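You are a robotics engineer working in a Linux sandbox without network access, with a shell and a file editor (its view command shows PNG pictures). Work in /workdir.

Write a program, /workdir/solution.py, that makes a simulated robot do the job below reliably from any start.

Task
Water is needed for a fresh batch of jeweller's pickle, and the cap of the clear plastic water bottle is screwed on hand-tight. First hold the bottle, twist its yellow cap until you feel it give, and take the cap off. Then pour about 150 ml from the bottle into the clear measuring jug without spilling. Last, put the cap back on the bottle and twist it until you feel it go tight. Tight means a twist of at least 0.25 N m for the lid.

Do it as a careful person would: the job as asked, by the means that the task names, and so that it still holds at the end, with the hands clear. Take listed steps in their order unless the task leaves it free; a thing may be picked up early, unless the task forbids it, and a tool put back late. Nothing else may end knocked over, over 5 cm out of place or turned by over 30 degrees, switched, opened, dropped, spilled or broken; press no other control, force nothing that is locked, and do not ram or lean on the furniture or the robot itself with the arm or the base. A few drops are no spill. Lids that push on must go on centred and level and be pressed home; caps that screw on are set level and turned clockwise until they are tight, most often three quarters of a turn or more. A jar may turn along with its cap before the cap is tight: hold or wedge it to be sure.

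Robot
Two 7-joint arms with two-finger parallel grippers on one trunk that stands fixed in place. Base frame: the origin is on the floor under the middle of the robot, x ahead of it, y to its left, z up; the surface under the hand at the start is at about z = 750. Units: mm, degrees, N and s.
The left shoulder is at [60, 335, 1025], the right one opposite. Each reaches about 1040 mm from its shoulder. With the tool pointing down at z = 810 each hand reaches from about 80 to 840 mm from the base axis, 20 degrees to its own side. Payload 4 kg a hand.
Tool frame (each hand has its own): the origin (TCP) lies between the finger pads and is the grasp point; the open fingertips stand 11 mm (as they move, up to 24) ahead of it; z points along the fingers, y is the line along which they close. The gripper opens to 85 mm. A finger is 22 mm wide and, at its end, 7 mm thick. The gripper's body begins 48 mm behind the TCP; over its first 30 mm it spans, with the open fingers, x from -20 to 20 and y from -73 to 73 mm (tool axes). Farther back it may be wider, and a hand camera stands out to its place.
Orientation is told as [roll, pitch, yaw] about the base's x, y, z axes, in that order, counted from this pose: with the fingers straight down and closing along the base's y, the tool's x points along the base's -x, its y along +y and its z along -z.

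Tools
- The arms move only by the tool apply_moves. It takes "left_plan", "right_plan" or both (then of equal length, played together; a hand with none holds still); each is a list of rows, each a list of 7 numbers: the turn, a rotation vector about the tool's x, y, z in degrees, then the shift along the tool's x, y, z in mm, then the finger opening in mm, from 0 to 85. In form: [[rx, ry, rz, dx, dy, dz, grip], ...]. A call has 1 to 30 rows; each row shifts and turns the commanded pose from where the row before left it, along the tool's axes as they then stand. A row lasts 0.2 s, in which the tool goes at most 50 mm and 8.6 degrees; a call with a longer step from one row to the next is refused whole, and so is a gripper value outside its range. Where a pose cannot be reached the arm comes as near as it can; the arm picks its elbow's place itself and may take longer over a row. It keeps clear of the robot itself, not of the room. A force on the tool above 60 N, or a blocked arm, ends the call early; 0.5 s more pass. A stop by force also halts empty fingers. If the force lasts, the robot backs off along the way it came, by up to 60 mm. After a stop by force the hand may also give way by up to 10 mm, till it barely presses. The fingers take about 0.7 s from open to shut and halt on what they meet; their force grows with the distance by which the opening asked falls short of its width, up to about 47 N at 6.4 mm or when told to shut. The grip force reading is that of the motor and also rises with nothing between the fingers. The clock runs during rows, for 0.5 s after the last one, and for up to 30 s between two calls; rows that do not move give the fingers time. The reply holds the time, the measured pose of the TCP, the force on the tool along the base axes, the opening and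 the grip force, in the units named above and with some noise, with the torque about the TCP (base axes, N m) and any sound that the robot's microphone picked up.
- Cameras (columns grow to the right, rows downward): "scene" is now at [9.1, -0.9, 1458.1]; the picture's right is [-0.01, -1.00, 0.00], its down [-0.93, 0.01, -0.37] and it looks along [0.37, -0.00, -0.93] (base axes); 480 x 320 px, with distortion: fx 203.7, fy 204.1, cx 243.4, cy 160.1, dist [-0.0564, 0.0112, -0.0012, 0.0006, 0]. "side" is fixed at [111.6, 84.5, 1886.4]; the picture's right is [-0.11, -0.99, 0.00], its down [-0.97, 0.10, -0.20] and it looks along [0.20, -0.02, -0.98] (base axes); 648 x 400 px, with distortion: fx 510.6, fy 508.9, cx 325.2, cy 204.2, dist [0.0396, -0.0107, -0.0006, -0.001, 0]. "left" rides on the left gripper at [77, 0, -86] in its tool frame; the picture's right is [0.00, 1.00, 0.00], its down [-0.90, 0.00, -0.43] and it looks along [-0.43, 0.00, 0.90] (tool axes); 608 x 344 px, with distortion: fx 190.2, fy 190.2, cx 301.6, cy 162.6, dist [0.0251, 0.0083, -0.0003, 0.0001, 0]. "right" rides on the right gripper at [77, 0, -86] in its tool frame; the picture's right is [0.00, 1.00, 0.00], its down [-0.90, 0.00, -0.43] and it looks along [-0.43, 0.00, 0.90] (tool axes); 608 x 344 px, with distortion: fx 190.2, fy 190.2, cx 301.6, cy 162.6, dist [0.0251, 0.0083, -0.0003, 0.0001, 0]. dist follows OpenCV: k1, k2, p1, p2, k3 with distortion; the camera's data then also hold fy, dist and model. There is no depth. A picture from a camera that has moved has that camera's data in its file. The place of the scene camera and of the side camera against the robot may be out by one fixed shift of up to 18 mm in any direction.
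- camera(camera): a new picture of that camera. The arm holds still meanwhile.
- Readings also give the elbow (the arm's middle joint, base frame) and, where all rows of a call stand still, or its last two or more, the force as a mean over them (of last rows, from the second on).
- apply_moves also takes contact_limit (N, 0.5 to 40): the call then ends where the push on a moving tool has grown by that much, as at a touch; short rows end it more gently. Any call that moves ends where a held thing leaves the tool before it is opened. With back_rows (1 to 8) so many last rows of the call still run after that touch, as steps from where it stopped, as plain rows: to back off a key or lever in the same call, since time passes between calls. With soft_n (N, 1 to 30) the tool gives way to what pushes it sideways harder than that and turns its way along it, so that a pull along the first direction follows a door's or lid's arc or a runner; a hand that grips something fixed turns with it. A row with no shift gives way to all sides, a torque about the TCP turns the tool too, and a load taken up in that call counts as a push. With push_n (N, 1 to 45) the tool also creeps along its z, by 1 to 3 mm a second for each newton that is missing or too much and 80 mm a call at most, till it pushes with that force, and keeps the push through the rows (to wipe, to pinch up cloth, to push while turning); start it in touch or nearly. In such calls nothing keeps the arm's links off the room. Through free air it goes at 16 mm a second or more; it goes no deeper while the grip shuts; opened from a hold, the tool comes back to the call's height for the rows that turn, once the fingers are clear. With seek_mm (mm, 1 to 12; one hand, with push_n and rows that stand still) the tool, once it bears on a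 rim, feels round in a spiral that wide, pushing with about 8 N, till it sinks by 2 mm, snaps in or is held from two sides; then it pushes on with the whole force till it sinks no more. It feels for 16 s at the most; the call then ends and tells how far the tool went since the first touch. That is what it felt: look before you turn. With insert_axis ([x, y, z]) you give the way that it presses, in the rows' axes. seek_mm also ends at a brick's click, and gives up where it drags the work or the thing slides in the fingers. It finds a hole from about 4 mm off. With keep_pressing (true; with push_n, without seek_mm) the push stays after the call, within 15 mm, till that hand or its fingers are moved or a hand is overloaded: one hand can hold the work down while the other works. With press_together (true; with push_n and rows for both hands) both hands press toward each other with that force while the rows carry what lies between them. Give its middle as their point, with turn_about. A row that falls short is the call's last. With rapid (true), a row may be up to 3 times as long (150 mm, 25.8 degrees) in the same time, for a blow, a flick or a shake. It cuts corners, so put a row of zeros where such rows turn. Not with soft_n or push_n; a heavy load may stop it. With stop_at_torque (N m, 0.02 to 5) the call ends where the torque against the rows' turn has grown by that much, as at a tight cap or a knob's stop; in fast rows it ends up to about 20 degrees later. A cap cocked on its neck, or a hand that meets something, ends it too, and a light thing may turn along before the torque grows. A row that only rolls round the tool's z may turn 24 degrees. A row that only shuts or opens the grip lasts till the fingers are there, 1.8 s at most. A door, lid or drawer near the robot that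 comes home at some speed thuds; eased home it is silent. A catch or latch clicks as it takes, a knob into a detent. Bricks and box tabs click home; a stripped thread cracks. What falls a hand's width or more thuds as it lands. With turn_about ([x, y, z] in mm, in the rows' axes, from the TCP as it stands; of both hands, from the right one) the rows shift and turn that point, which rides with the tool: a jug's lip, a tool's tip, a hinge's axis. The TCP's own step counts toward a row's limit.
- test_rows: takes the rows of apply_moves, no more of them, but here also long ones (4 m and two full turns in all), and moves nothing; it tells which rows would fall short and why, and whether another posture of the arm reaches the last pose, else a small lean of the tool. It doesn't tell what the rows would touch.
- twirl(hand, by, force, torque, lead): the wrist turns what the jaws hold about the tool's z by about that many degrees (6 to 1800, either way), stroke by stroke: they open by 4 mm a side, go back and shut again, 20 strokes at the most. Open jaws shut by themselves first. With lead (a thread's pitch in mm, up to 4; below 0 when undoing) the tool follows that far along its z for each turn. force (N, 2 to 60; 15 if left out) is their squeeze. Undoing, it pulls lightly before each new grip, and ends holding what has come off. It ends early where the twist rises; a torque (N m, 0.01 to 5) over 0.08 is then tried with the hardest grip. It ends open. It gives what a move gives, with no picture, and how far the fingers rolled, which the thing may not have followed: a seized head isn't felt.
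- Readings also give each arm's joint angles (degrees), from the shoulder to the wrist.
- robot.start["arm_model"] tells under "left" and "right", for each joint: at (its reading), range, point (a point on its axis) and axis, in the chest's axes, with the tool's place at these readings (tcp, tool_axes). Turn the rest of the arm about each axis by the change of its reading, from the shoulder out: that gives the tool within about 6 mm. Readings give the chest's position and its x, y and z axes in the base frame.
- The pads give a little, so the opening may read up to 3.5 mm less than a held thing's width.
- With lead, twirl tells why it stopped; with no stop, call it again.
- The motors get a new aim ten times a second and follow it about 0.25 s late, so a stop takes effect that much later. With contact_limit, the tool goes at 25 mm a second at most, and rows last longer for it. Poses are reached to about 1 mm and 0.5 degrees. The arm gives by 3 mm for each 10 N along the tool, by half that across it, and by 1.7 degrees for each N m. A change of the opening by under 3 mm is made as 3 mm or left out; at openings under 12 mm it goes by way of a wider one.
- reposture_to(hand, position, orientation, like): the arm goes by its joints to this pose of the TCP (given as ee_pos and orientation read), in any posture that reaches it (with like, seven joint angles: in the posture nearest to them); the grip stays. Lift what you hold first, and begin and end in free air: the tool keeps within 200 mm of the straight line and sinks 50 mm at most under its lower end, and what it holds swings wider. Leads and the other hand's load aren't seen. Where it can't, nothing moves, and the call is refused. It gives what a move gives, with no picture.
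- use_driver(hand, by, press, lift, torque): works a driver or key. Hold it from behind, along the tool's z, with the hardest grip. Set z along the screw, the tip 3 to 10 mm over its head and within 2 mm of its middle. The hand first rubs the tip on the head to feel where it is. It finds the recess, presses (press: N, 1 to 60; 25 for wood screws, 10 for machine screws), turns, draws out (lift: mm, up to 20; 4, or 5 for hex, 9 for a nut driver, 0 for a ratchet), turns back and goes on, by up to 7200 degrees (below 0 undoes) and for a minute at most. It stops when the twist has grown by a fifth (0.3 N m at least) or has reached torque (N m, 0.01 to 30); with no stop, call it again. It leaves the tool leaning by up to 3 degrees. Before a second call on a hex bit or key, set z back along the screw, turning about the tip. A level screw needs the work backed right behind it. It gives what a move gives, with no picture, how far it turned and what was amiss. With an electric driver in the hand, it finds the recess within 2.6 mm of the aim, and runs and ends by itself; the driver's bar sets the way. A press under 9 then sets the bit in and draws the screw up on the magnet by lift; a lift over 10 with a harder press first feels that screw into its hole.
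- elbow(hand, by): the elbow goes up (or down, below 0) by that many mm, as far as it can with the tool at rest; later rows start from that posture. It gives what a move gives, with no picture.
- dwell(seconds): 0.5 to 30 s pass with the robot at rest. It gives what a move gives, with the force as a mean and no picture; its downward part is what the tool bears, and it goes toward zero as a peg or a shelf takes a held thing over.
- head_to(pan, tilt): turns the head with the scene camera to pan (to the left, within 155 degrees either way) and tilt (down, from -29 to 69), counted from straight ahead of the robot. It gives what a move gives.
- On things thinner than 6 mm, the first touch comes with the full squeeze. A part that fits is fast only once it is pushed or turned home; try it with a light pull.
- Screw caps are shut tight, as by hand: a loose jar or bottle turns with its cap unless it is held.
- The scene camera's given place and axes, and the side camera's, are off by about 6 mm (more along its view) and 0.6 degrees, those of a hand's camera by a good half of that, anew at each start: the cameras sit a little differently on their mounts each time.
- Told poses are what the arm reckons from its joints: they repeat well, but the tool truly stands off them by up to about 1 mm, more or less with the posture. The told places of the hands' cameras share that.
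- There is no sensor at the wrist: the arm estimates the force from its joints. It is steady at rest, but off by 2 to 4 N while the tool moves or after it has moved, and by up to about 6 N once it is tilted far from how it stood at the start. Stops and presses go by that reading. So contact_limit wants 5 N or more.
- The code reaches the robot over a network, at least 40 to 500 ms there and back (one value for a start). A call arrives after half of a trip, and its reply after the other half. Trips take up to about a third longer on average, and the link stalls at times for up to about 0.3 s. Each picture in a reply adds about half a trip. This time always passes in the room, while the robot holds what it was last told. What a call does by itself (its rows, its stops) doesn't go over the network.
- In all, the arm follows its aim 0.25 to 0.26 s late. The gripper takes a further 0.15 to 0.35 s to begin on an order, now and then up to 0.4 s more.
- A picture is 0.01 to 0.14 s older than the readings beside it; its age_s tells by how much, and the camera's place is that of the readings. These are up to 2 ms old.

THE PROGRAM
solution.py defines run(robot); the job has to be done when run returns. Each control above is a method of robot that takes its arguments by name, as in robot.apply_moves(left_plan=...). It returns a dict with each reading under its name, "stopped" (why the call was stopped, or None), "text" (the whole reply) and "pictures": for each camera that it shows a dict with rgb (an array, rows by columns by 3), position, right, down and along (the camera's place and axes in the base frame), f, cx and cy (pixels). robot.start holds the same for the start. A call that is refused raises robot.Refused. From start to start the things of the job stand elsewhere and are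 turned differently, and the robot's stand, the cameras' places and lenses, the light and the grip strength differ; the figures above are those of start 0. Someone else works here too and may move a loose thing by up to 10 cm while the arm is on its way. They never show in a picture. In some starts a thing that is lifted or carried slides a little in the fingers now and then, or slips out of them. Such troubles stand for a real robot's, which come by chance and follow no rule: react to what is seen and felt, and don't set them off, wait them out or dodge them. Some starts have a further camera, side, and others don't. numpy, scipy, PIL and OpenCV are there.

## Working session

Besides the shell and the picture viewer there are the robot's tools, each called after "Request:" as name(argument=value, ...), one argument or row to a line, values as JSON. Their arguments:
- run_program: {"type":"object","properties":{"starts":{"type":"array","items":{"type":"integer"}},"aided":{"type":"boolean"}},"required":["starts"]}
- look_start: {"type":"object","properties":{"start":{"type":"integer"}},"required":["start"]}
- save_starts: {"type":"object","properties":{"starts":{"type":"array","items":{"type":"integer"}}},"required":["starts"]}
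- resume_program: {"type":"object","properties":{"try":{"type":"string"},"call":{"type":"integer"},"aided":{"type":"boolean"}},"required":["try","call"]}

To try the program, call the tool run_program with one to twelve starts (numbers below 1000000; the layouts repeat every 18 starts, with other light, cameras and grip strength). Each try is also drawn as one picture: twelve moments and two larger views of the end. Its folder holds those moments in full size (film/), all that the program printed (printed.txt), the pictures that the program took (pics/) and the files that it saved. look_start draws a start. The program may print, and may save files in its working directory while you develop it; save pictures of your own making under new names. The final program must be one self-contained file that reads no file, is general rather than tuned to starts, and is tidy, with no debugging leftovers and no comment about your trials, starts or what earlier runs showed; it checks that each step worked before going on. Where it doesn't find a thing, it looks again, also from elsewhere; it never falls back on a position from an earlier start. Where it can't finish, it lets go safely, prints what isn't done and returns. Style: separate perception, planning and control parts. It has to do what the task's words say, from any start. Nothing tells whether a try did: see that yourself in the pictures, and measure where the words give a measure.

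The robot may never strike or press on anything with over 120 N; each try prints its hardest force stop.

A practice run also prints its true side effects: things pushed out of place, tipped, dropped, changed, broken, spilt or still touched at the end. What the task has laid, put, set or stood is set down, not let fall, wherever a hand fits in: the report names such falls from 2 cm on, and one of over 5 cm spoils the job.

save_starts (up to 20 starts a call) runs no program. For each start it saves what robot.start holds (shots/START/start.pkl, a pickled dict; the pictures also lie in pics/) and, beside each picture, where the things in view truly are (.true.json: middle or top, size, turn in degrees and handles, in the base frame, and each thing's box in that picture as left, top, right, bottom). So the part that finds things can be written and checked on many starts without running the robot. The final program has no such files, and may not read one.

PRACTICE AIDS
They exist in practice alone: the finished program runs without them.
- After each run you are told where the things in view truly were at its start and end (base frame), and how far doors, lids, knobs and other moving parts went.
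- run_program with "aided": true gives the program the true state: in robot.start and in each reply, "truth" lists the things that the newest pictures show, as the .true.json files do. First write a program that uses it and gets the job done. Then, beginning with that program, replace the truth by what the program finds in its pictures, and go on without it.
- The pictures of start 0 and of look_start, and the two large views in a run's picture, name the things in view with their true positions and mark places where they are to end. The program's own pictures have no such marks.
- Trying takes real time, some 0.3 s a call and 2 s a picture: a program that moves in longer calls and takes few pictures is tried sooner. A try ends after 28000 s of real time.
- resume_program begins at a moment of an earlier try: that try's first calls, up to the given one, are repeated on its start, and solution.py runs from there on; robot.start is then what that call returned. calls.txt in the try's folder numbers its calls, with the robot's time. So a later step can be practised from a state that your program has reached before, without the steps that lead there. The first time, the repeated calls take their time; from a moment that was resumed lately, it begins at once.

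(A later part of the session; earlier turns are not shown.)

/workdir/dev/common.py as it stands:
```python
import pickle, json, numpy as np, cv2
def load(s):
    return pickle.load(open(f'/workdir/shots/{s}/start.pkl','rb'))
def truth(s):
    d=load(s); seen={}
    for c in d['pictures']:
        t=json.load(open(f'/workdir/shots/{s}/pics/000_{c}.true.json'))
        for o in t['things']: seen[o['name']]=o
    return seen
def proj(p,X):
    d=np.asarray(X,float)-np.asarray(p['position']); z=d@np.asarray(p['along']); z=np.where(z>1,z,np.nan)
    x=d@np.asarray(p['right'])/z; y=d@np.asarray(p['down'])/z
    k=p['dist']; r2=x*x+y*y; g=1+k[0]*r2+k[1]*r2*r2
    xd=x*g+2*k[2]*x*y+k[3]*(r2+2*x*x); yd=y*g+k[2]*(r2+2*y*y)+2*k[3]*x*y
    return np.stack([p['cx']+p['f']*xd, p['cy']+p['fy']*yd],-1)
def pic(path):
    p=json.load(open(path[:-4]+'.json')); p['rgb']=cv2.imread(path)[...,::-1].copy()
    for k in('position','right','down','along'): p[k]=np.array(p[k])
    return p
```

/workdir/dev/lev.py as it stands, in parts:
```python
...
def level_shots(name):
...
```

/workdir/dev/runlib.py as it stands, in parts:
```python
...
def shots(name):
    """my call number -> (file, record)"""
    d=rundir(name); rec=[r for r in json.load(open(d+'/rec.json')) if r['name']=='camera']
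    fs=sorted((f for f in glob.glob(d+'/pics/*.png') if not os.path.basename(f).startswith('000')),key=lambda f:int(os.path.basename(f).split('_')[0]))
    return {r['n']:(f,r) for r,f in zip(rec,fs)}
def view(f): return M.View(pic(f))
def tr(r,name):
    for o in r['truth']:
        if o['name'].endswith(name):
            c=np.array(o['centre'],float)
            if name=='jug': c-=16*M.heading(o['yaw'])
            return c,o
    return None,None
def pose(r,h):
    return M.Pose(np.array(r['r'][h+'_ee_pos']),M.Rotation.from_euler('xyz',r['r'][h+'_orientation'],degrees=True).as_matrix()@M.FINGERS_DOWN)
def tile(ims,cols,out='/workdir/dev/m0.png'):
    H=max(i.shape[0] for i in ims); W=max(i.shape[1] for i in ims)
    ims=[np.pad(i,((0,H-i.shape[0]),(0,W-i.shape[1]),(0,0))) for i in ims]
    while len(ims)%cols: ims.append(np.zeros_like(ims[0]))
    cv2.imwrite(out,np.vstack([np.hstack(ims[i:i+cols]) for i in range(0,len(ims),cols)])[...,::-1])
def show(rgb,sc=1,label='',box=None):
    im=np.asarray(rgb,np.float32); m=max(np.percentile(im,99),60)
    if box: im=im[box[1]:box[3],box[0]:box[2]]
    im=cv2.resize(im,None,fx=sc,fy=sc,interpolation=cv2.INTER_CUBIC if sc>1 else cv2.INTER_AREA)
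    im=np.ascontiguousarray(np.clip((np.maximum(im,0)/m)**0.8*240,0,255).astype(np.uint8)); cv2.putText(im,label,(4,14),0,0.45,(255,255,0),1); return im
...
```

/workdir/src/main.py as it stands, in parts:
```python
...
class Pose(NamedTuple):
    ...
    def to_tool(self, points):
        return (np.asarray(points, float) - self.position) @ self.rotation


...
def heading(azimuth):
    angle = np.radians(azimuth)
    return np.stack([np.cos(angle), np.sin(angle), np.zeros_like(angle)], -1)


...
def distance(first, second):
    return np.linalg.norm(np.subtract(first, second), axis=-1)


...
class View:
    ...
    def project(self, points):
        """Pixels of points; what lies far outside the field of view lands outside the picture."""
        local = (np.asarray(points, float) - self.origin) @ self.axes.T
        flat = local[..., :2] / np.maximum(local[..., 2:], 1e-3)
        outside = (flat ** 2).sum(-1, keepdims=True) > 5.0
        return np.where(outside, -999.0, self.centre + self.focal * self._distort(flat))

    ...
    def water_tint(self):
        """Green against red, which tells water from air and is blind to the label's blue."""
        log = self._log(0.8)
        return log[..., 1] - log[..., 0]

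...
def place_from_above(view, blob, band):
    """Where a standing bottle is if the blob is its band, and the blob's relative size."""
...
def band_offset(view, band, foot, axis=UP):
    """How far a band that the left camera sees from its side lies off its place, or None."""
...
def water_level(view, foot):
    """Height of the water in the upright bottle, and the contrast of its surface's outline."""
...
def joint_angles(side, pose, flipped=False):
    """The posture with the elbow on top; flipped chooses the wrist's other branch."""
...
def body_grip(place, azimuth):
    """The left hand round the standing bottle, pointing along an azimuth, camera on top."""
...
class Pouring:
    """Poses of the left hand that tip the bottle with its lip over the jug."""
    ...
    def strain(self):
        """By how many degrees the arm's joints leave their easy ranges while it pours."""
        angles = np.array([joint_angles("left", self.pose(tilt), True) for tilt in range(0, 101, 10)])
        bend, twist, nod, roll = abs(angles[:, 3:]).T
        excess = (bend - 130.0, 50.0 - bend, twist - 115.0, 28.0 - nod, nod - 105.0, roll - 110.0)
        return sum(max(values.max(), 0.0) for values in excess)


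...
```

```bash
cd /workdir && for s in 11 12 16 3 19 22 33 42; do echo == $s $(grep -E '# (poured)' runs/011_start$s/log.txt | awk '{print $3, $10}' | tr '\n' '|') $(grep -E '# (level)' runs/011_start$s/log.txt | awk '{print $3}' | tr '\n' ' ') $(grep -E '# twist' runs/011_start$s/log.txt | tail -1); done; grep -E '>>' runs/011_start10/log.txt | cut -c1-260
```

```text
== 11 15.6 5|93.3 5|104.6 5| 105.0 105.5 100.0 72.5 68.5 49.5 # twist 275.0 0.64
== 12 113.1 1.73|152.7 1.61| 122.5 120.5 80.5 66.5 66.0 # twist 266.0 0.63
== 16 114.3 1.67|152.4 1.56| 132.0 132.5 92.0 78.5 77.5 # twist 275.0 0.9
== 3 100.4 2.31|152.7 2.19| 121.0 120.5 85.0 66.5 64.5 # twist 269.0 0.715
== 19 105.3 2.09|157.6 1.74| 139.5 140.0 102.0 83.5 84.5 # twist 275.0 1.04
== 22 86.2 2.97|152.7 2.84| 121.5 121.5 91.0 67.5 67.5 # twist 535.0 0.95
== 33 107.4 1.99|145.6 2.19| 130.0 129.5 91.5 78.0 79.0 # twist 275.0 1.01
== 42 108.9 1.92|151.3 1.86| 120.0 120.5 82.0 67.0 67.0 # twist 408.0 0.96
      >> stopped in row 7 (left hand): the force on the tool changed by as much as was asked; the commanded pose now lies on the row's line, as far along as the tool got
      >> stopped in row 7 (right hand): the force on the tool changed by as much as was asked; the commanded pose now lies on the row's line, as far along as the tool got
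      >> stopped in row 18 (right hand): the held thing left the tool; the commanded pose is now the measured one
      >> stopped in row 1 (right hand): the held thing left the tool; the commanded pose is now the measured one
```

```bash
cd /workdir/dev && grep -B2 -m2 'approach None' ../runs/011_start8/log.txt | cut -c1-220; grep -B2 -m1 'approach None' ../runs/011_start9/log.txt | cut -c1-220;  grep -B2 -m1 'approach None' ../runs/011_start17/log.txt | cut -c1-220; python3 - <<'E'
from runlib import *
ims=[]
for s in (8,9,17):
    L=open(f'/workdir/runs/011_start{s}/log.txt').read().split('\n'); i=[k for k,l in enumerate(L) if 'approach None' in l][0]; n=int(L[i-1].split()[0])
    f,r=shots(f'011_start{s}')[n]; v=view(f); print(s,[(np.round(b.middle),round(b.area),round(b.colour,2),np.round(M.place_from_above(v,b,M.CAP)[1],2)) for b in v.yellow_blobs]); ims.append(show(v.rgb,1,str(s)))
tile(ims,2)
E
```

```text
26 L apply6  t=55 p 264.4 362.2 1013.6 o -0.3 75.2 89.8 F -0.2 0.3 0.8 M -0.11 0.18 0.27 w 85.2 q -57 35 2 117 149 -100 -14 | M 0.05 w 85.2
27 cam left bottle 265 253 856 y60 t0 jug 367 -312 822 y-94 t0 lid 265 253 960 y60 t0
      # approach None None
--
51 L apply6  t=118 p 353.3 292 1014.3 o 0.3 75 90.4 F -0.5 1.6 1.3 M 0.04 0.12 -0.06 w 85.2 q -41 35 2 116 133 -95 -21 | M -0.05 w 85.2
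52 cam left bottle 355 183 856 y60 t0 jug 367 -312 822 y-94 t0 lid 355 183 960 y60 t0
      # approach None None
23 L apply6  t=54 p 315.3 325.3 1013.2 o 0.6 75.2 105.7 F -2.3 -0.3 -2.4 M -0.31 -0.06 0.2 w 85.1 q -58 31 1 127 135 -91 -16 | M -0.07 w 85.1
24 cam left bottle 345 220 856 y34 t0 jug 248 -349 822 y20 t0 lid 345 220 960 y34 t0
      # approach None None
23 L apply6  t=52 p 333.9 298.8 1014.2 o 0.1 75.3 105.2 F 1 -3.8 2.1 M 0.53 0.26 0.32 w 85.1 q -52 31 2 129 130 -89 -16 | M 0.13 w 85.1
24 cam left bottle 362 192 856 y-106 t0 jug 377 -303 822 y-95 t0 lid 362 192 960 y-106 t0
      # approach None None
8 [(array([308., 156.]), 20, np.float32(0.4), np.float64(0.19)), (array([301., 168.]), 347, np.float32(0.53), np.float64(0.75)), (array([ 55., 179.]), 12, np.float32(0.4), np.float64(0.1))]
9 [(array([301., 170.]), 269, np.float32(0.58), np.float64(0.65)), (array([109., 179.]), 15, np.float32(0.4), np.float64(0.12))]
17 [(array([300., 171.]), 311, np.float32(0.61), np.float64(0.69)), (array([ 95., 193.]), 41, np.float32(0.45), np.float64(0.18))]
```

View /workdir/dev/m0.png

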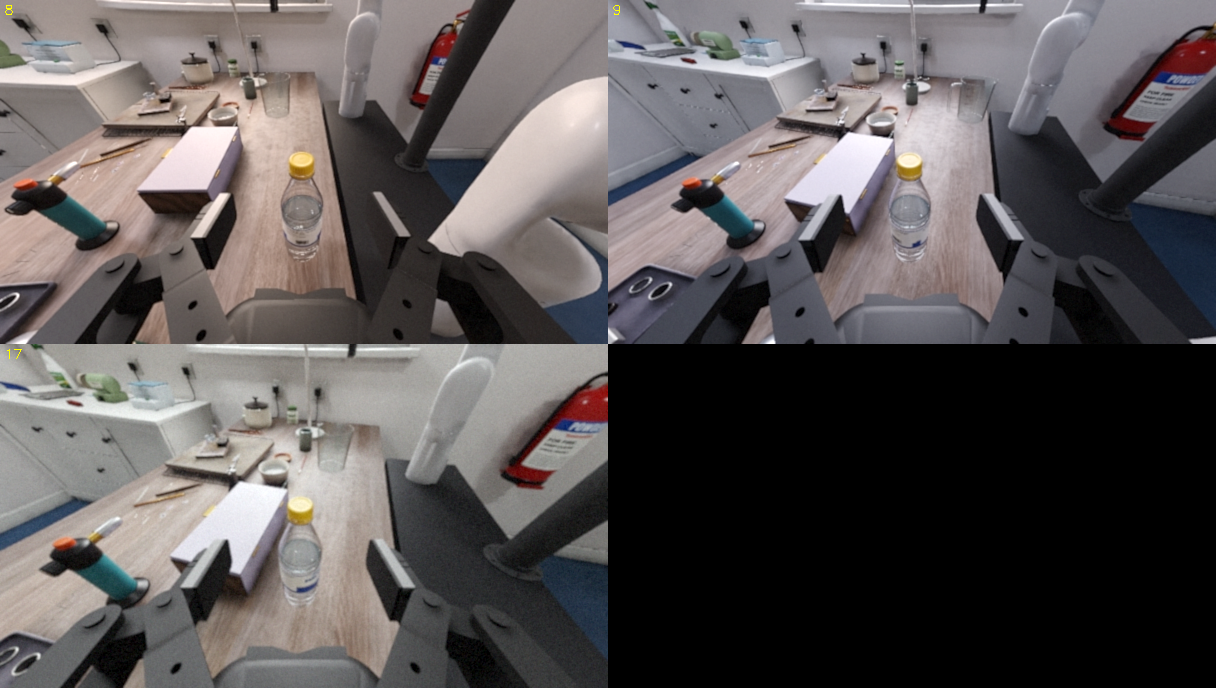

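```bash
cd /workdir/dev && python3 - <<'E'
from runlib import *
ims=[]
for s,n in ((8,27),(9,24),(17,24)):
    f,r=shots(f'011_start{s}')[n]; v=view(f)
    print(s,[tuple(int(x) for x in v.rgb[y,301]) for y in range(149,184,3)], 'wood',v.rgb[200,335],v.rgb[240,270])
E
sed -n '/^4[0-9] /,$p' ../runs/011_start10/log.txt | grep -vE '^[0-9]+ [LR] (apply|repos).*zzzz' | awk '/cam |#|>>/ || NR>75' | cut -c1-175 | head -90
```

```text
8 [(151, 123, 108), (219, 182, 119), (237, 197, 117), (226, 190, 106), (234, 196, 114), (241, 206, 133), (161, 117, 33), (116, 69, 3), (118, 71, 9), (159, 119, 74), (92, 61, 32), (129, 104, 93)] wood [139. 115. 104.] [161. 134. 122.]
9 [(164, 158, 162), (181, 172, 158), (198, 185, 150), (199, 187, 163), (203, 190, 168), (198, 187, 160), (176, 157, 109), (114, 82, 7), (112, 82, 7), (119, 91, 34), (96, 69, 28), (120, 111, 113)] wood [127. 117. 119.] [88. 76. 78.]
17 [(183, 179, 172), (193, 186, 158), (209, 199, 149), (215, 207, 167), (217, 208, 168), (209, 200, 161), (198, 182, 117), (139, 109, 13), (128, 94, 3), (130, 102, 23), (125, 96, 38), (125, 116, 110)] wood [152. 144. 139.] [85. 75. 70.]
40 cam right bottle 280 184 857 y-121 t0 jug 273 -408 822 y-18 t0 lid 279 184 1005 y-94 t1
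41 cam left bottle 280 184 857 y-121 t0 jug 273 -408 822 y-18 t0 lid 279 184 1005 y-94 t1
45 cam left bottle 280 184 857 y-121 t0 jug 273 -408 822 y-18 t0 lid 280 -595 1064 y134 t1
      # level 121.5 0.0597 337.9 [-2.6 -4.4 6.1] raw 128.5
46 cam right bottle 280 184 857 y-121 t0 jug 273 -408 822 y-18 t0 lid 280 -595 1064 y134 t1
47 cam scene bottle 280 184 857 y-121 t0 jug 273 -408 822 y-18 t0 lid 280 -595 1064 y134 t1
      # jug standby [275.0 -405.0] 0.89 (([270.0 -405.0] 0.862) ([280.0 -405.0] 0.98))
49 cam left bottle 280 184 866 y-121 t0 jug 273 -408 822 y-18 t0 lid 280 -595 1064 y134 t1
54 cam left bottle 305 -399 1009 y-120 t0 jug 273 -408 822 y-18 t0 lid 280 -595 1064 y134 t1
      # level 123.0 0.0662 342.1 [-2.6 -2.2 4.8] raw 127.0
56 cam right bottle 394 -386 977 y-98 t66 jug 273 -408 822 y-18 t0 lid 280 -595 1064 y134 t1
57 cam left bottle 394 -386 977 y-98 t66 jug 273 -408 822 y-18 t0 lid 280 -595 1064 y134 t1
58 cam scene bottle 394 -386 977 y-98 t66 jug 273 -408 822 y-18 t0 lid 280 -595 1064 y134 t1
      # jug late (([270.0 -405.0] 0.859) ([275.0 -420.0] 0.411) ([280.0 -405.0] 1.03))
62 cam left bottle 399 -385 955 y-86 t86 jug 273 -408 822 y-18 t0 lid 280 -595 1064 y134 t1
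65 cam left bottle 305 -396 1009 y-113 t1 jug 273 -408 822 y-18 t0 lid 280 -595 1064 y134 t1
      # level 90.0 0.0574 248.8 [-1.0 0.8 3.1] raw 90.5
      # poured 93.3 onset 80.9 tilt 86.2 86.2 corr 2.64
67 cam right bottle 400 -384 967 y-98 t70 jug 273 -408 822 y-18 t0 lid 280 -595 1064 y134 t1
68 cam left bottle 401 -384 967 y-98 t70 jug 273 -408 822 y-18 t0 lid 280 -595 1064 y134 t1
69 cam scene bottle 401 -384 968 y-98 t70 jug 273 -408 822 y-18 t0 lid 280 -595 1064 y134 t1
      # jug late (([270.0 -405.0] 0.877) ([275.0 -420.0] 0.375) ([280.0 -405.0] 1.13))
72 cam left bottle 403 -384 957 y-88 t88 jug 273 -408 822 y-18 t0 lid 280 -595 1064 y134 t1
75 cam left bottle 306 -396 1001 y-113 t5 jug 273 -408 823 y-18 t0 lid 280 -595 1064 y134 t1
      # level 90.5 0.0349 250.2 [-1.9 12.5 4.2] raw 73.0
      # poured 91.9 onset 86.2 tilt 88.8 88.8 corr 5
77 cam right bottle 405 -383 963 y-96 t72 jug 273 -408 822 y-18 t0 lid 280 -595 1064 y134 t1
78 cam left bottle 405 -383 963 y-96 t72 jug 273 -408 822 y-18 t0 lid 280 -595 1064 y134 t1
79 cam scene bottle 405 -383 963 y-96 t72 jug 273 -408 822 y-18 t0 lid 280 -595 1064 y134 t1
      # jug late (([270.0 -405.0] 0.905) ([275.0 -420.0] 0.327) ([280.0 -405.0] 1.09))
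82 cam left bottle 407 -384 958 y-87 t90 jug 273 -408 822 y-18 t0 lid 280 -595 1064 y134 t1
85 cam left bottle 306 -397 1000 y-113 t6 jug 273 -408 822 y-18 t0 lid 280 -595 1064 y134 t1
      # level 86.0 0.0367 237.5 [-2.0 15.4 2.0] raw 60.5
      # poured 104.6 onset 88.5 tilt 91.1 91.3 corr 5
      >> stopped in row 7 (left hand): the force on the tool changed by as much as was asked; the commanded pose now lies on the row's line, as far along as the tool got
91 cam left bottle 281 188 858 y-110 t4 jug 294 -407 822 y8 t0 lid 280 -595 1064 y134 t1
      # level 72.5 0.0466 199.3 [-2.2 11.3 5.5] raw 56.5
94 cam right bottle 281 188 858 y-110 t4 jug 294 -407 822 y8 t0 lid 279 184 1003 y-96 t1
95 cam left bottle 281 188 858 y-110 t4 jug 294 -407 822 y8 t0 lid 279 184 1003 y-96 t1
      >> stopped in row 7 (right hand): the force on the tool changed by as much as was asked; the commanded pose now lies on the row's line, as far along as the tool got
99 cam left bottle 282 188 858 y-110 t4 jug 294 -407 822 y8 t0 lid 279 185 971 y-96 t0
100 R apply30 stop_at=0.4 t=255 p 277.1 184.5 987.1 o -0.6 -0.3 -166 F -2.2 -2.6 6.5 M 0.5 0.15 0.15 w 31.1 q 80 37 25 67 -16 79 -42 | M -0.1 w 58.5
101 R apply3 stop_at=0.4 t=257 p 276.9 184.4 987.2 o -0.4 -0.2 -177.8 F -2.1 -2 7 M 0.39 0.15 0.19 w 31.1 q 81 38 28 66 -17 79 -53 | M -0.22 w 58.5
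      # twist 130.0 -0.015
102 R apply1  t=258 p 278.5 183.9 985 o -0.1 0.1 -178 F -1.2 -2.2 4.5 M 0.31 0.04 0.13 w 44.4 q 81 38 28 67 -17 79 -53 | M -0.11 w 58.5
103 R apply9  t=261 p 279 184.1 984.9 o 0 0 -47.9 F 3.6 -1.2 2 M 0.24 0.36 0.12 w 44 q 45 44 -47 64 31 83 45 | M 0.0 w 58.5
104 R apply1  t=263 p 279.1 184.4 988.9 o 0.3 0.1 -48.2 F 1.7 -2 9 M 0.15 0.19 0.08 w 0 q 46 44 -47 64 31 83 45 | M 0.08 w 58.5
105 R apply30 stop_at=0.4 t=268 p 280.6 184.9 989.8 o 0.2 0.6 -118.1 F 1.5 -1.8 1.8 M 0.27 0.11 -0.06 w 0 q 52 40 -30 65 19 80 -18 | M -0.26 w 58.5
      >> stopped in row 18 (right hand): the held thing left the tool; the commanded pose is now the measured one
      # twist 200.0 0.1
106 R apply1  t=269 p 280.7 184.8 989.5 o 0.1 0.6 -121 F 1.3 -1.5 1.2 M 0.35 0.11 -0.04 w 0 q 53 40 -29 65 19 80 -20 | M -0.26 w 58.5
      # twist 203.0 0.11
107 R apply1  t=270 p 280.6 184.9 989.6 o 0.1 0.6 -124.2 F 2 -0.7 1.4 M 0.24 0.19 -0.01 w 0 q 53 39 -28 65 18 79 -23 | M -0.27 w 58.5
      >> stopped in row 1 (right hand): the held thing left the tool; the commanded pose is now the measured one
      # twist 206.1 0.13
108 R apply1  t=271 p 280.9 184.8 989.6 o 0.1 0.6 -127.1 F 1.9 -0.8 1.8 M 0.18 0.24 0.04 w 0 q 53 39 -28 65 18 79 -26 | M -0.25 w 58.5
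      # twist 209.1 0.145
109 R apply1  t=272 p 280.7 184.9 989.6 o 0.1 0.6 -130.2 F 1.8 -1.9 1.6 M 0.36 0.24 0.02 w 0 q 54 39 -27 65 17 79 -28 | M -0.24 w 58.5
      # twist 212.1 0.13
110 R apply1  t=273 p 280.8 184.8 989.6 o 0.1 0.5 -133.5 F 1.2 -1.9 2.2 M 0.37 0.14 -0.09 w 0 q 54 39 -26 65 17 79 -31 | M -0.26 w 58.5
      # twist 215.1 0.085
111 R apply1  t=274 p 281 184.8 989.6 o 0.1 0.5 -136.1 F 1.5 -1.6 2.3 M 0.32 0.2 -0.07 w 0 q 54 39 -25 65 16 79 -34 | M -0.25 w 58.5
      # twist 218.1 0.09
112 R apply1  t=275 p 280.6 184.7 989.6 o 0 0.5 -139.3 F 1.7 -2.1 1.6 M 0.35 0.19 0.01 w 0 q 55 39 -25 65 16 79 -36 | M -0.26 w 58.5
      # twist 221.1 0.135
113 R apply1  t=276 p 281.4 184.4 989.1 o 0.1 0.5 -142.3 F 1.6 0 2.4 M 0.01 0.16 0.07 w 0 q 55 39 -24 65 15 79 -39 | M -0.22 w 58.5
      # twist 224.1 0.145
114 R apply1  t=277 p 280.1 184.6 989.4 o 0 0.5 -145.1 F 0.5 -0.5 1.2 M 0.12 0.01 0.13 w 0 q 55 38 -23 65 15 79 -42 | M -0.21 w 58.5
      # twist 227.1 0.17
115 R apply1  t=278 p 280.6 184.6 989.4 o 0 0.5 -148 F 0.7 -1 1.2 M 0.16 -0.05 0.11 w 0 q 56 38 -22 65 14 79 -44 | M -0.23 w 58.5
      # twist 230.1 0.17
116 R apply1  t=279 p 280.6 184.4 989.3 o 0 0.5 -151.1 F 0.9 -0.5 1.3 M 0.08 0.01 0.15 w 0 q 56 38 -22 65 14 79 -47 | M -0.22 w 58.5
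      # twist 233.1 0.185
117 R apply1  t=280 p 280.5 184.5 989.3 o 0 0.5 -153.9 F 0.8 -0.3 0.8 M 0.15 -0.01 0.11 w 0 q 56 38 -21 65 13 79 -50 | M -0.21 w 58.5
      # twist 236.1 0.16
118 R apply1  t=281 p 280.5 184.3 989.2 o -0.4 0.6 -157.1 F 0.9 0.5 1.3 M -0.01 0.08 0.01 w 0 q 56 38 -20 65 13 78 -52 | M -0.21 w 58.5
      # twist 239.1 0.11
119 R apply1  t=282 p 280.9 184.1 989.3 o -0.4 0.6 -160.3 F 2.1 -0.5 2.3 M 0.14 0.2 0.04 w 0 q 57 38 -20 65 12 78 -55 | M -0.21 w 58.5
      # twist 242.1 0.125
120 R apply1  t=283 p 280.4 184 989.3 o -0.4 0.6 -163.1 F 1.2 -1.3 2 M 0.23 0 0.01 w 0 q 57 38 -19 65 12 78 -58 | M -0.21 w 58.5
      # twist 245.1 0.11
121 R apply1  t=284 p 280.1 184.1 989.3 o -0.4 0.6 -166.3 F 1.8 0.1 0.1 M 0.05 0.22 0.06 w 0 q 58 38 -18 65 11 78 -61 | M -0.21 w 58.5
      # twist 248.1 0.135
122 R apply1  t=285 p 280.1 184.1 989.3 o -0.4 0.6 -169.1 F 1.5 0.6 0.1 M 0.01 0.28 0.05 w 0 q 58 38 -17 65 11 78 -63 | M -0.21 w 58.5
      # twist 251.1 0.13
123 R apply1  t=286 p 280.7 184.9 989.3 o -0.4 0.6 -172.1 F 1.7 0 0.8 M 0.15 0.18 0.14 w 0 q 58 38 -16 65 11 78 -66 | M -0.21 w 58.5
      # twist 254.1 0.175
124 R apply1  t=287 p 280.7 184.9 989.3 o -0.4 0.6 -175.3 F 1.2 1 0.6 M -0.1 0.12 0.16 w 0 q 59 38 -16 65 10 78 -69 | M -0.22 w 58.5
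      # twist 257.1 0.19
125 R apply1  t=288 p 280.9 184.8 989.3 o -0.4 0.6 -178.3 F 1.8 0.5 0.6 M -0.1 0.17 0.09 w 0 q 59 37 -15 65 10 78 -72 | M -0.22 w 58.5
```

```bash
cd /workdir/dev && python3 - <<'E'
from runlib import *
ims=[]
for name in ('009_start1','010_start4','011_start11','011_start22','011_start16','011_start33'):
    S=shots(name); held=[(n,f,r) for n,(f,r) in S.items() if r['camera']=='right' and 25<r['r']['right_width']<36]
    print(name,[(n,np.round(pose(r,'right').to_tool(tr(r,'lid')[0]),1).tolist(),tr(r,'lid')[1]['tilt'],r['r']['right_width']) for n,f,r in (held[0],held[1],held[-1])])
    for n,f,r in (held[0],held[-1]): ims.append(show(pic(f)['rgb'],2,name[4:]+':%d'%n,(225,130,380,290)))
tile(ims,4)
from common import load
print([(j['range']) for j in load(0)['arm_model']['left']['joints']] if 'joints' in load(0)['arm_model']['left'] else load(0)['arm_model']['left'])
from common import truth
for s in range(18):
    t=truth(s); j=t['measuring jug']; J=np.array(j['centre'][:2])-16*M.heading(j['yaw'])[:2]; F=M.body_grip((0,0),0).to_tool([0,0,750]); o=''
    for sw in (-75,-90):
        best=min((M.Pouring(F,J,az,sw).strain()+.01*abs(az+95),az) for az in np.arange(-150,-40,5.)); P=M.Pouring(F,J,best[1],sw)
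        o+=' | az %.0f strain %.0f q0 %s q90 %s'%(best[1],best[0],M.joint_angles('left',P.pose(0),True)[3:].round().astype(int),M.joint_angles('left',P.pose(90),True)[3:].round().astype(int))
    print(s,J.round(),o)
E
```

```text
009_start1 [(51, [-0.9, -0.1, 15.8], 0, 31.6), (57, [-0.1, 0.1, 16.2], 0, 31.6), (103, [-0.8, 0.5, 11.1], 0, 30.8)]
010_start4 [(43, [-0.1, -0.1, 16.5], 0, 31.2), (49, [0.7, 0.1, 7.3], 0, 31.2), (79, [0.4, 0.1, 7.2], 0, 31.2)]
011_start11 [(51, [0.0, -0.4, 16.2], 0, 31.5), (57, [0.4, 0.2, 15.3], 0, 31.5), (104, [0.9, -0.6, 15.7], 0, 31.5)]
011_start22 [(43, [1.7, 0.2, 15.5], 0, 31.2), (49, [1.4, -0.3, 15.6], 0, 31.2), (85, [0.9, 0.3, 15.7], 0, 31.2)]
011_start16 [(51, [1.0, -0.3, 15.7], 0, 31.1), (57, [1.0, -0.3, 15.3], 0, 31.1), (93, [0.4, 0.1, 15.2], 0, 31.1)]
011_start33 [(54, [0.0, -0.0, 15.4], 0, 31.3), (60, [1.0, -0.0, 15.4], 0, 31.3), (96, [0.4, 0.7, 15.8], 0, 31.3)]
{'at': [0.57, 10.6, 25.05, 77.88, -4.42, 92.49, -156.14], 'range': [[-175.0, 175.0], [-126.0, 126.0], [-175.0, 175.0], [2.0, 145.0], [-175.0, 175.0], [-117.0, 117.0], [-175.0, 175.0]], 'point': [[60.0, 330.0, -128.4], [60.1, 335.4, 0.0], [98.8, 341.4, 206.8], [140.1, 335.2, 413.1], [333.1, 413.8, 421.6], [429.9, 456.5, 426.2], [429.9, 456.5, 258.8]], 'axis': [[0.0, 0.0, -1.0], [0.01, 1.0, 0.0], [0.1839, -0.0018, 0.9829], [-0.4072, 0.91, 0.0779], [0.9133, 0.4049, 0.0434], [-0.4054, 0.9142, 0.0009], [-0.0005, 0.0008, -1.0]], 'slides': [False, False, False, False, False, False, False], 'tcp': [429.8, 456.6, 116.7], 'tool_axes': [[-1.0, -0.0009, 0.0005], [-0.0009, 1.0, 0.0008], [-0.0005, 0.0008, -1.0]]}
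0 [ 385. -220.]  | az -95 strain 0 q0 [104  76 -61 -37] q90 [115  29 -56  84] | az -95 strain 0 q0 [103  76 -61 -37] q90 [102  49 -75  74]
1 [ 345. -220.]  | az -95 strain 0 q0 [110  71 -61 -32] q90 [120  23 -60  87] | az -95 strain 0 q0 [110  71 -60 -33] q90 [109  45 -78  78]
2 [ 323. -331.]  | az -95 strain 0 q0 [ 99  64 -51 -36] q90 [107  10 -49  89] | az -95 strain 0 q0 [ 97  64 -51 -37] q90 [ 97  34 -68  76]
3 [ 308. -180.]  | az -100 strain 0 q0 [116  77 -66 -30] q90 [127  31 -65  88] | az -95 strain 0 q0 [120  69 -63 -26] q90 [119  45 -84  84]
4 [251. -42.]  | az -125 strain 0 q0 [112 111 -85 -31] q90 [127  78 -73  82] | az -110 strain 0 q0 [126  98 -77 -24] q90 [126  77 -89  88]
5 [ 262. -289.]  | az -95 strain 0 q0 [113  56 -54 -26] q90 [120   5 -58  93] | az -95 strain 0 q0 [112  55 -54 -27] q90 [111  30 -77  83]
6 [ 337. -150.]  | az -100 strain 0 q0 [114  83 -68 -32] q90 [126  39 -66  86] | az -95 strain 0 q0 [118  75 -65 -28] q90 [118  51 -84  82]
7 [ 270. -256.]  | az -95 strain 0 q0 [117  58 -57 -25] q90 [124   9 -62  92] | az -95 strain 0 q0 [116  58 -57 -26] q90 [115  33 -80  84]
8 [ 367. -312.]  | az -95 strain 0 q0 [ 95  70 -54 -41] q90 [104  18 -48  85] | az -95 strain 0 q0 [ 94  70 -53 -41] q90 [ 93  40 -67  72]
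9 [ 248. -349.]  | az -95 strain 0 q0 [105  52 -49 -29] q90 [111  -2 -51  95] | az -95 strain 0 q0 [104  52 -48 -29] q90 [103  24 -70  81]
10 [ 273. -408.]  | az -95 strain 0 q0 [ 92  56 -44 -37] q90 [ 98  -2 -43  95] | az -95 strain 0 q0 [ 90  57 -43 -37] q90 [ 90  25 -61  77]
11 [ 367. -294.]  | az -95 strain 0 q0 [ 98  71 -55 -39] q90 [107  20 -50  85] | az -95 strain 0 q0 [ 96  70 -55 -40] q90 [ 96  41 -69  73]
12 [ 342. -282.]  | az -95 strain 0 q0 [103  68 -56 -35] q90 [112  17 -53  87] | az -95 strain 0 q0 [102  67 -55 -36] q90 [102  39 -72  76]
13 [375. -94.]  | az -100 strain 0 q0 [111  91 -73 -34] q90 [125  50 -67  83] | az -95 strain 0 q0 [116  85 -70 -30] q90 [115  61 -84  80]
14 [350. -28.]  | az -110 strain 0 q0 [109 106 -82 -34] q90 [124  71 -70  80] | az -95 strain 0 q0 [124  91 -74 -26] q90 [123  69 -88  85]
15 [ 266. -106.]  | az -120 strain 0 q0 [110 102 -80 -34] q90 [124  65 -69  81] | az -100 strain 0 q0 [129  79 -70 -22] q90 [129  58 -90  90]
16 [ 521. -262.]  | az -95 strain 0 q0 [ 72  89 -62 -58] q90 [ 87  45 -43  66] | az -95 strain 0 q0 [ 71  89 -61 -59] q90 [ 70  59 -64  53]
17 [ 377. -303.]  | az -95 strain 0 q0 [ 95  72 -55 -41] q90 [104  21 -48  84] | az -95 strain 0 q0 [ 93  72 -54 -42] q90 [ 93  42 -68  71]
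```

View /workdir/dev/m0.png

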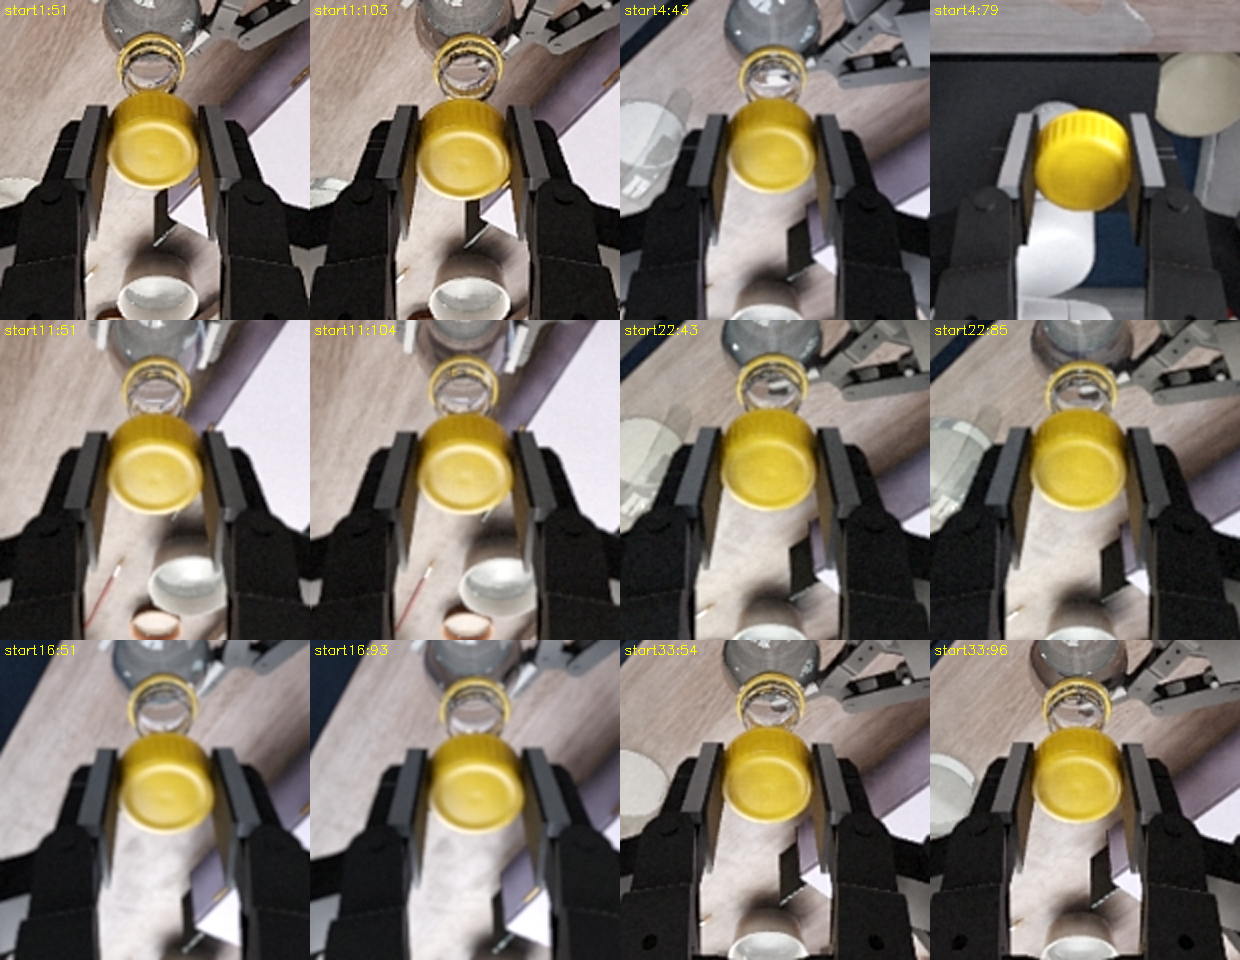

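```bash
cd /workdir/dev && python3 - <<'E'
from runlib import *
import re
for d in sorted(glob.glob('/workdir/runs/011*')+glob.glob('/workdir/runs/010*')):
    L=open(d+'/log.txt').read().split('\n'); o=''; late=0
    for i,l in enumerate(L):
        m=re.search(r'jug (-?\d+) (-?\d+) 82',l)
        if m: J=np.array(m.groups(),float)
        if '# jug above' in l or '# jug standby' in l or ('# jug late' in l and not late):
            late='late' in l; x=np.array(re.findall(r'-?[\d.]+',l),float).reshape(-1,3)
            o+=' | '+l.split()[2][:5]+' '+' '.join('%+.0f%+.0f(%.2f)'%(*(a[:2]-J),a[2]) for a in x)
    print(d[-11:],o)
E
```

```text
010_start13  | above +5+4(0.60) | stand +10+4(0.70) +10+14(0.55) +10+4(0.89) | late +10+9(0.48) +130-66(0.27) +10+4(0.88)
010_start14  | above +0+3(0.71) | stand +5+8(0.84) +5+3(0.79) +5+8(0.94) | late +5+3(0.71) +120-17(0.27) +5+8(0.87)
010_start15  | above -1+1(1.07) | stand +4+1(1.13) -1+1(1.01) +9+1(1.31) | late -1+1(0.89) +114-124(0.19) +9+1(1.28)
/010_start4  | above -6-3(1.02) | stand -1+2(1.09) -6+7(1.10) -1+2(1.14) | late -6+2(0.97) +94-108(0.22) -1+2(1.10)
/010_start6  | above -2+0(1.00) | stand -2+0(0.87) +3+0(0.92) -2+0(0.83) | late +3+0(0.80) +98-105(0.24) -2+0(0.85)
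011_start10  | above -3+3(1.02) | stand +2+3(0.89) -3+3(0.86) +7+3(0.98) | late -3+3(0.86) +2-12(0.41) +7+3(1.03)
011_start11  | above -2+4(0.95) | stand +3-1(0.80) +3+4(0.64) +8-1(1.01) | late +3+4(0.64) +3-1(0.51) +8-1(1.04)
011_start12  | above -7+2(0.93) | stand -2+2(0.83) -2+2(0.78) +3+7(0.93) | late -2+2(0.75) +3+2(0.49) -2+7(0.95)
011_start16  | above +4-3(1.09) | stand -1-3(0.74) -1-3(0.69) -1+2(0.80) | late -1-3(0.66) -1-3(0.44) -1+2(0.83)
011_start17  | above -7-2(0.81)
011_start19  | above +0+0(0.93) | stand +5+0(0.72) +0+0(0.66) +10+0(0.87) | late +0+0(0.63) +0-5(0.43) +10+0(0.87)
011_start22  | above -1+2(0.91) | stand +4+2(0.96) +4+2(0.83) +4-3(1.17) | late -1+7(0.71) +114-33(0.37) +4-3(1.16)
/011_start3  | above +2+0(0.93) | stand +2+0(0.82) +2+0(0.77) +7+0(0.94) | late +2+0(0.73) +7-5(0.46) +7+0(0.96)
011_start33  | above -1+1(1.03) | stand +14+1(0.71) +4+1(0.96) +24+1(1.02) | late -1+1(0.91) -1-4(0.91) +24+1(1.00)
011_start42  | above -2+0(0.86) | stand +3+0(0.94) +3+0(0.87) +3+0(1.01) | late -2+5(0.84) -7+5(0.34) +3+0(1.00)
/011_start8  | above -2+2(0.73)
/011_start9  | above +2+4(0.89)
```

```bash
cd /workdir/dev && cat > t7.py <<'E'
from runlib import *
import re
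def capshots(d):
    L=open(d+'/log.txt').read().split('\n'); S=shots(d); out=[]
    for i,l in enumerate(L):
        if re.search(r'# cap (left|right)',l):
            ns=[int(x.split()[0]) for x in L[max(0,i-7):i] if ' cam ' in x][-2:]
            out.append((l.split()[2],[S[n] for n in ns]))
    return out
if __name__=='__main__':
    E={'left':[],'right':[]}; Z=[]; C=[]
    for d in sorted(glob.glob('/workdir/runs/009*')+glob.glob('/workdir/runs/01[01]*')):
        for side,pair in capshots(d)[:2]:
            c=tr(pair[0][1],'lid')[0][:2]; P=[];R=[]
            for f,r in pair:
                v=view(f); b=min(v.yellow_blobs,key=lambda b:M.distance(M.place_from_above(v,b,M.CAP)[0],c)); p,z=M.place_from_above(v,b,M.CAP); P.append(p); R.append(pose(r,side).rotation[:2,:2]); Z.append(z); C.append(b.colour)
            e=np.linalg.solve(R[0]-R[1],P[0]-P[1]); E[side].append(P[0]-R[0]@e-c)
    for k,e in E.items(): e=np.array(e); print(k,len(e),e.mean(0).round(2),e.std(0).round(2),np.sort(np.linalg.norm(e,axis=1))[-4:].round(1))
    print('size',np.percentile(Z,[0,5,50,95,100]).round(2),'colour',np.percentile(C,[0,5,50]).round(2))
E
python3 t7.py
```

```text
left 28 [-0.02 -0.58] [0.68 0.52] [1.4 1.5 1.7 1.8]
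right 19 [-0.31  0.31] [0.7  0.73] [1.5 1.5 1.6 1.8]
size [0.94 0.96 1.03 1.09 1.11] colour [0.63 0.65 0.69]
```

```bash
cd /workdir/dev && grep -E '# (level|poured)' ../runs/011_start11/log.txt; ls -l --time-style=+%H:%M ../runs/ | grep 011 | awk '{print $6,$7}' | tr '\n' ' '; python3 - <<'E'
from lev import *
ims=[]
for name,ks in(('011_start11',(1,2,3,4,5)),('011_start10',(3,)),('011_start22',(2,3))):
    LS=level_shots(name)
    for k in ks:
        n,v,foot,r=LS[k]; foot=foot+M.band_offset(v,M.RING,foot); lv,c=M.water_level(v,foot); cc,ob=tr(r,'bottle'); print(name,n,pose(r,'left').to_tool(cc).round(1),ob['tilt'])
        box=(225,0,385,280); a=show(v.rgb,1.3,'%s:%d %.1f'%(name[4:],n,lv),box)
        t=np.clip((v.water_tint-np.median(v.water_tint[150:250,270:340]))*900+128,0,255)[box[1]:box[3],box[0]:box[2]]
        b=cv2.resize(np.dstack([t]*3).astype(np.uint8),None,fx=1.3,fy=1.3)
        uv=(v.project(foot+lv*M.UP+np.interp(lv,M.INSIDE_HEIGHTS,M.INSIDE_RADII)*M.CIRCLE)-box[:2]+.5)*1.3-.5
        for p in uv: cv2.circle(b,tuple(np.rint(p).astype(int)),1,(255,0,0),-1)
        ims.append(np.hstack([a,b]))
tile(ims,4)
E
```

```text
      # level 105.0 0.062 291.2 [-1.5 1.8 7.5] raw 104.0
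      # level 105.5 0.0548 292.6 [-0.1 3.6 8.6] raw 101.5
      # level 100.0 0.0337 277.1 [-1.6 12.0 2.3] raw 82.0
      # poured 15.6 onset 83.6 tilt 88.5 88.3 corr 5
      # level 72.5 0.0392 199.3 [-0.8 11.7 2.9] raw 52.5
      # poured 93.3 onset 87.2 tilt 93.4 93.5 corr 5
      # level 68.5 0.0403 188.0 [-0.9 10.4 4.6] raw 52.5
      # poured 104.6 onset 90.8 tilt 93.4 93.1 corr 5
      # level 49.5 0.0574 134.3 [-0.8 7.3 10.3] raw 42.0
07:58 011_start10 07:53 011_start11 07:46 011_start12 07:49 011_start16 07:26 011_start17 07:51 011_start19 07:48 011_start22 07:45 011_start3 07:47 011_start33 07:48 011_start42 07:27 011_start8 07:26 011_start9 011_start11 64 [-8.5 -0.6  5. ] 0
011_start11 75 [-9.7  0.2  4.3] 5
011_start11 86 [-10.   -0.    3.7] 5
011_start11 96 [-9.3 -0.4  4.5] 4
011_start11 101 [-11.7  -0.2   5.1] 0
011_start10 75 [-16.4  -0.2   0.8] 5
011_start22 67 [-6.6  0.3  2.8] 0
011_start22 77 [-7.6  0.6  2.4] 0
```

View /workdir/dev/m0.png

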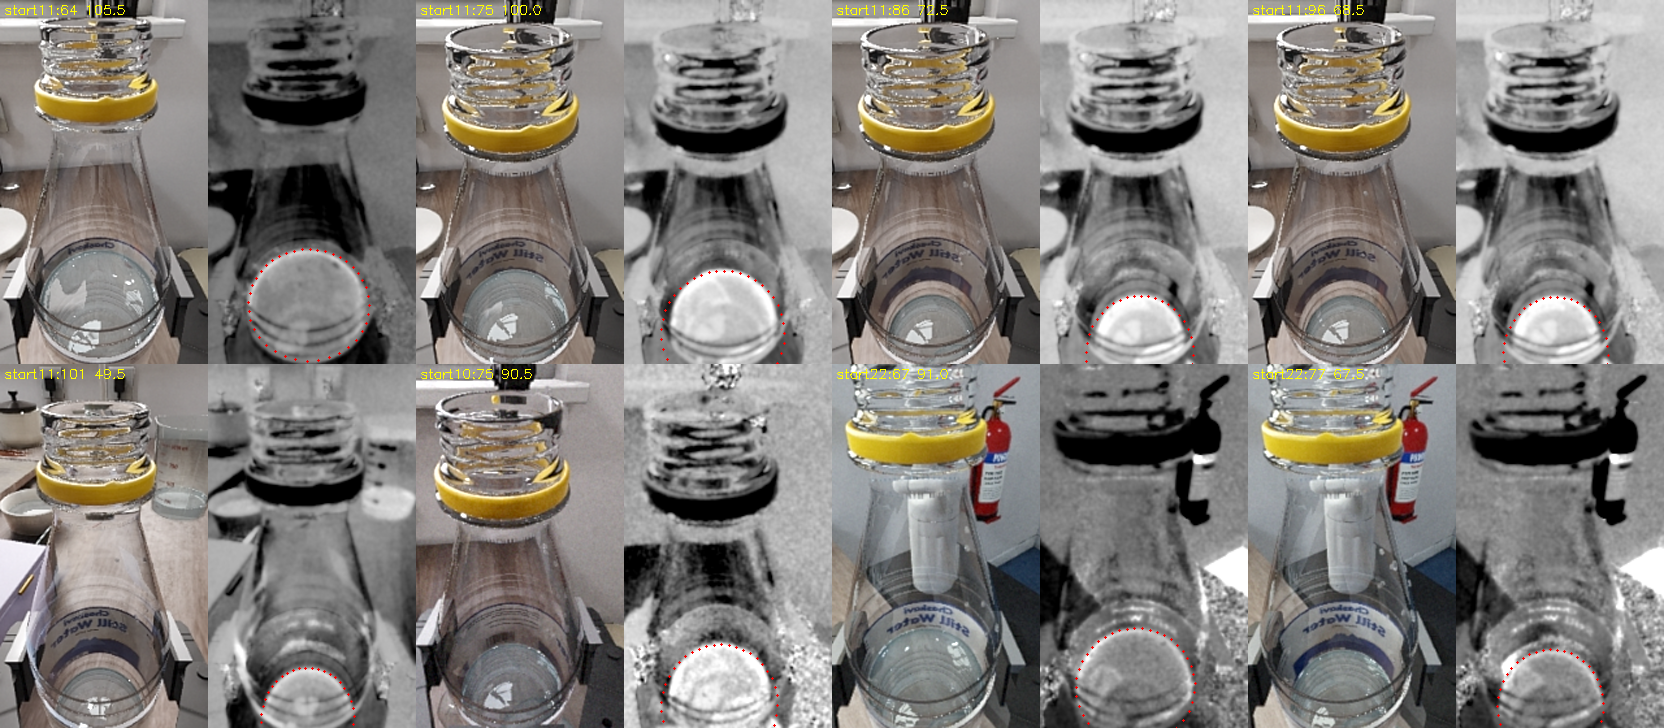

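```bash
cd /workdir/dev && python3 - <<'E'
from runlib import *
import re
from common import truth
t=truth(8); print({k:(v['centre'],v['size']) for k,v in t.items() if 'lamp' in k or 'pot' in k})
ims=[]
for d in sorted(glob.glob('/workdir/runs/009*')+glob.glob('/workdir/runs/011*')):
    L=open(d+'/log.txt').read().split('\n'); p=[l for l in L if 'push_n' in l]
    if not p: continue
    S=shots(d); i=[k for k,l in enumerate(L) if '# held' in l][0]; n0=int(L[i-1].split()[0]); rel=[k for k,l in enumerate(L) if '# released' in l]
    z=re.search(r' p \S+ \S+ (\S+)',p[0]).group(1); F=re.search(r' F \S+ \S+ (\S+)',p[0]).group(1)
    first=[l for l in L if re.match(r'\d+ R apply15 ',l)]
    o='%s push z %s F %s lid %s'%(d[-11:],z,F,re.search(r'lid \S+ \S+ (\S+)',L[L.index(p[0])+1]).group(1))
    o+=' first M %s'%re.search(r' M \S+ \S+ (\S+) .*\| M (\S+)',first[0]).groups().__str__() if first else ''
    if rel:
        n1=[int(l.split()[0]) for l in L[rel[0]:] if 'cam left' in l][0]
        for n in(n0,n1):
            v=view(S[n][0]); b=max(v.yellow_blobs,key=lambda b:b.area); o+=' | %s a%.0f w%.0f'%(b.middle.round(),b.area,b.width)
            if d[-7:] in('start11','start22','start19','_start1'): ims.append(show(v.rgb,1.6,d[-7:],(215,0,395,120)))
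        o+=' '+L[rel[0]-2].strip()[:24]+L[rel[0]].strip()
    print(o)
tile(ims,4)
E
```

```text
{}
/009_start0 push z 978.7 F 4.5 lid 963 first M ('-0.24', '0.3') | [296.  21.] a5194 w128 | [296.  20.] a5131 w128 # twist 277.5 0.745# released 0.165
/009_start1 push z 980.8 F 5.8 lid 970 first M ('0.14', '-0.14') | [302.  14.] a3316 w117 | [302.  17.] a4213 w124 # twist 405.0 0.705# released -0.105
/009_start2 push z 985.8 F 4.2 lid 970 first M ('0.03', '0.08') | [300.  15.] a4141 w138 | [300.  15.] a4164 w140 # twist 399.0 0.62# released 0.05
/009_start5 push z 984.9 F 5.1 lid 969 first M ('0.09', '0.3') | [304.  18.] a4290 w119 | [302.  18.] a4352 w121 # twist 405.0 0.655# released -0.12
/009_start7 push z 985.1 F 4.8 lid 970 first M ('0', '0.58') | [316.  36.] a2847 w117 | [316.  37.] a2905 w117 # twist 405.0 0.995# released 0.005
011_start10 push z 987.6 F 4.8 lid 971 first M ('0.09', '0.1')
011_start11 push z 978.7 F 5.5 lid 963 first M ('-0.07', '0.33') | [297.  27.] a6246 w117 | [298.  61.] a8277 w112 # twist 275.0 0.64# released -0.05
011_start12 push z 979.3 F 5.4 lid 963 first M ('-0.06', '-0.02') | [302.  42.] a9568 w119 | [301.  42.] a9593 w120 # twist 266.0 0.63# released 0.12
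011_start16 push z 978.8 F 5.5 lid 963 first M ('-0.05', '-0.02') | [312.  19.] a4435 w119 | [310.  19.] a4479 w120 # twist 275.0 0.9# released -0.17
011_start19 push z 979.3 F 5.2 lid 963 first M ('0.02', '0.0') | [293.  20.] a4737 w121 | [294.  20.] a4978 w124 # twist 275.0 1.04# released 0.055
011_start22 push z 985.5 F 5.4 lid 970 first M ('0.02', '0.45') | [287.  21.] a5353 w128 | [289.  21.] a5478 w129 # twist 535.0 0.95# released -0.04
/011_start3 push z 979 F 5.4 lid 963 first M ('0.15', '-0.18') | [302.  26.] a5482 w109 | [302.  25.] a5472 w109 # twist 269.0 0.715# released 0.045
011_start33 push z 978.8 F 6.7 lid 963 first M ('-0.06', '0.21') | [295.  13.] a3518 w131 | [296.  14.] a3703 w134 # twist 275.0 1.01# released 0.13
011_start42 push z 985.1 F 4.9 lid 969 first M ('-0.08', '-0.02') | [302.  23.] a3063 w122 | [301.  22.] a3216 w125 # twist 408.0 0.96# released -0.04
```

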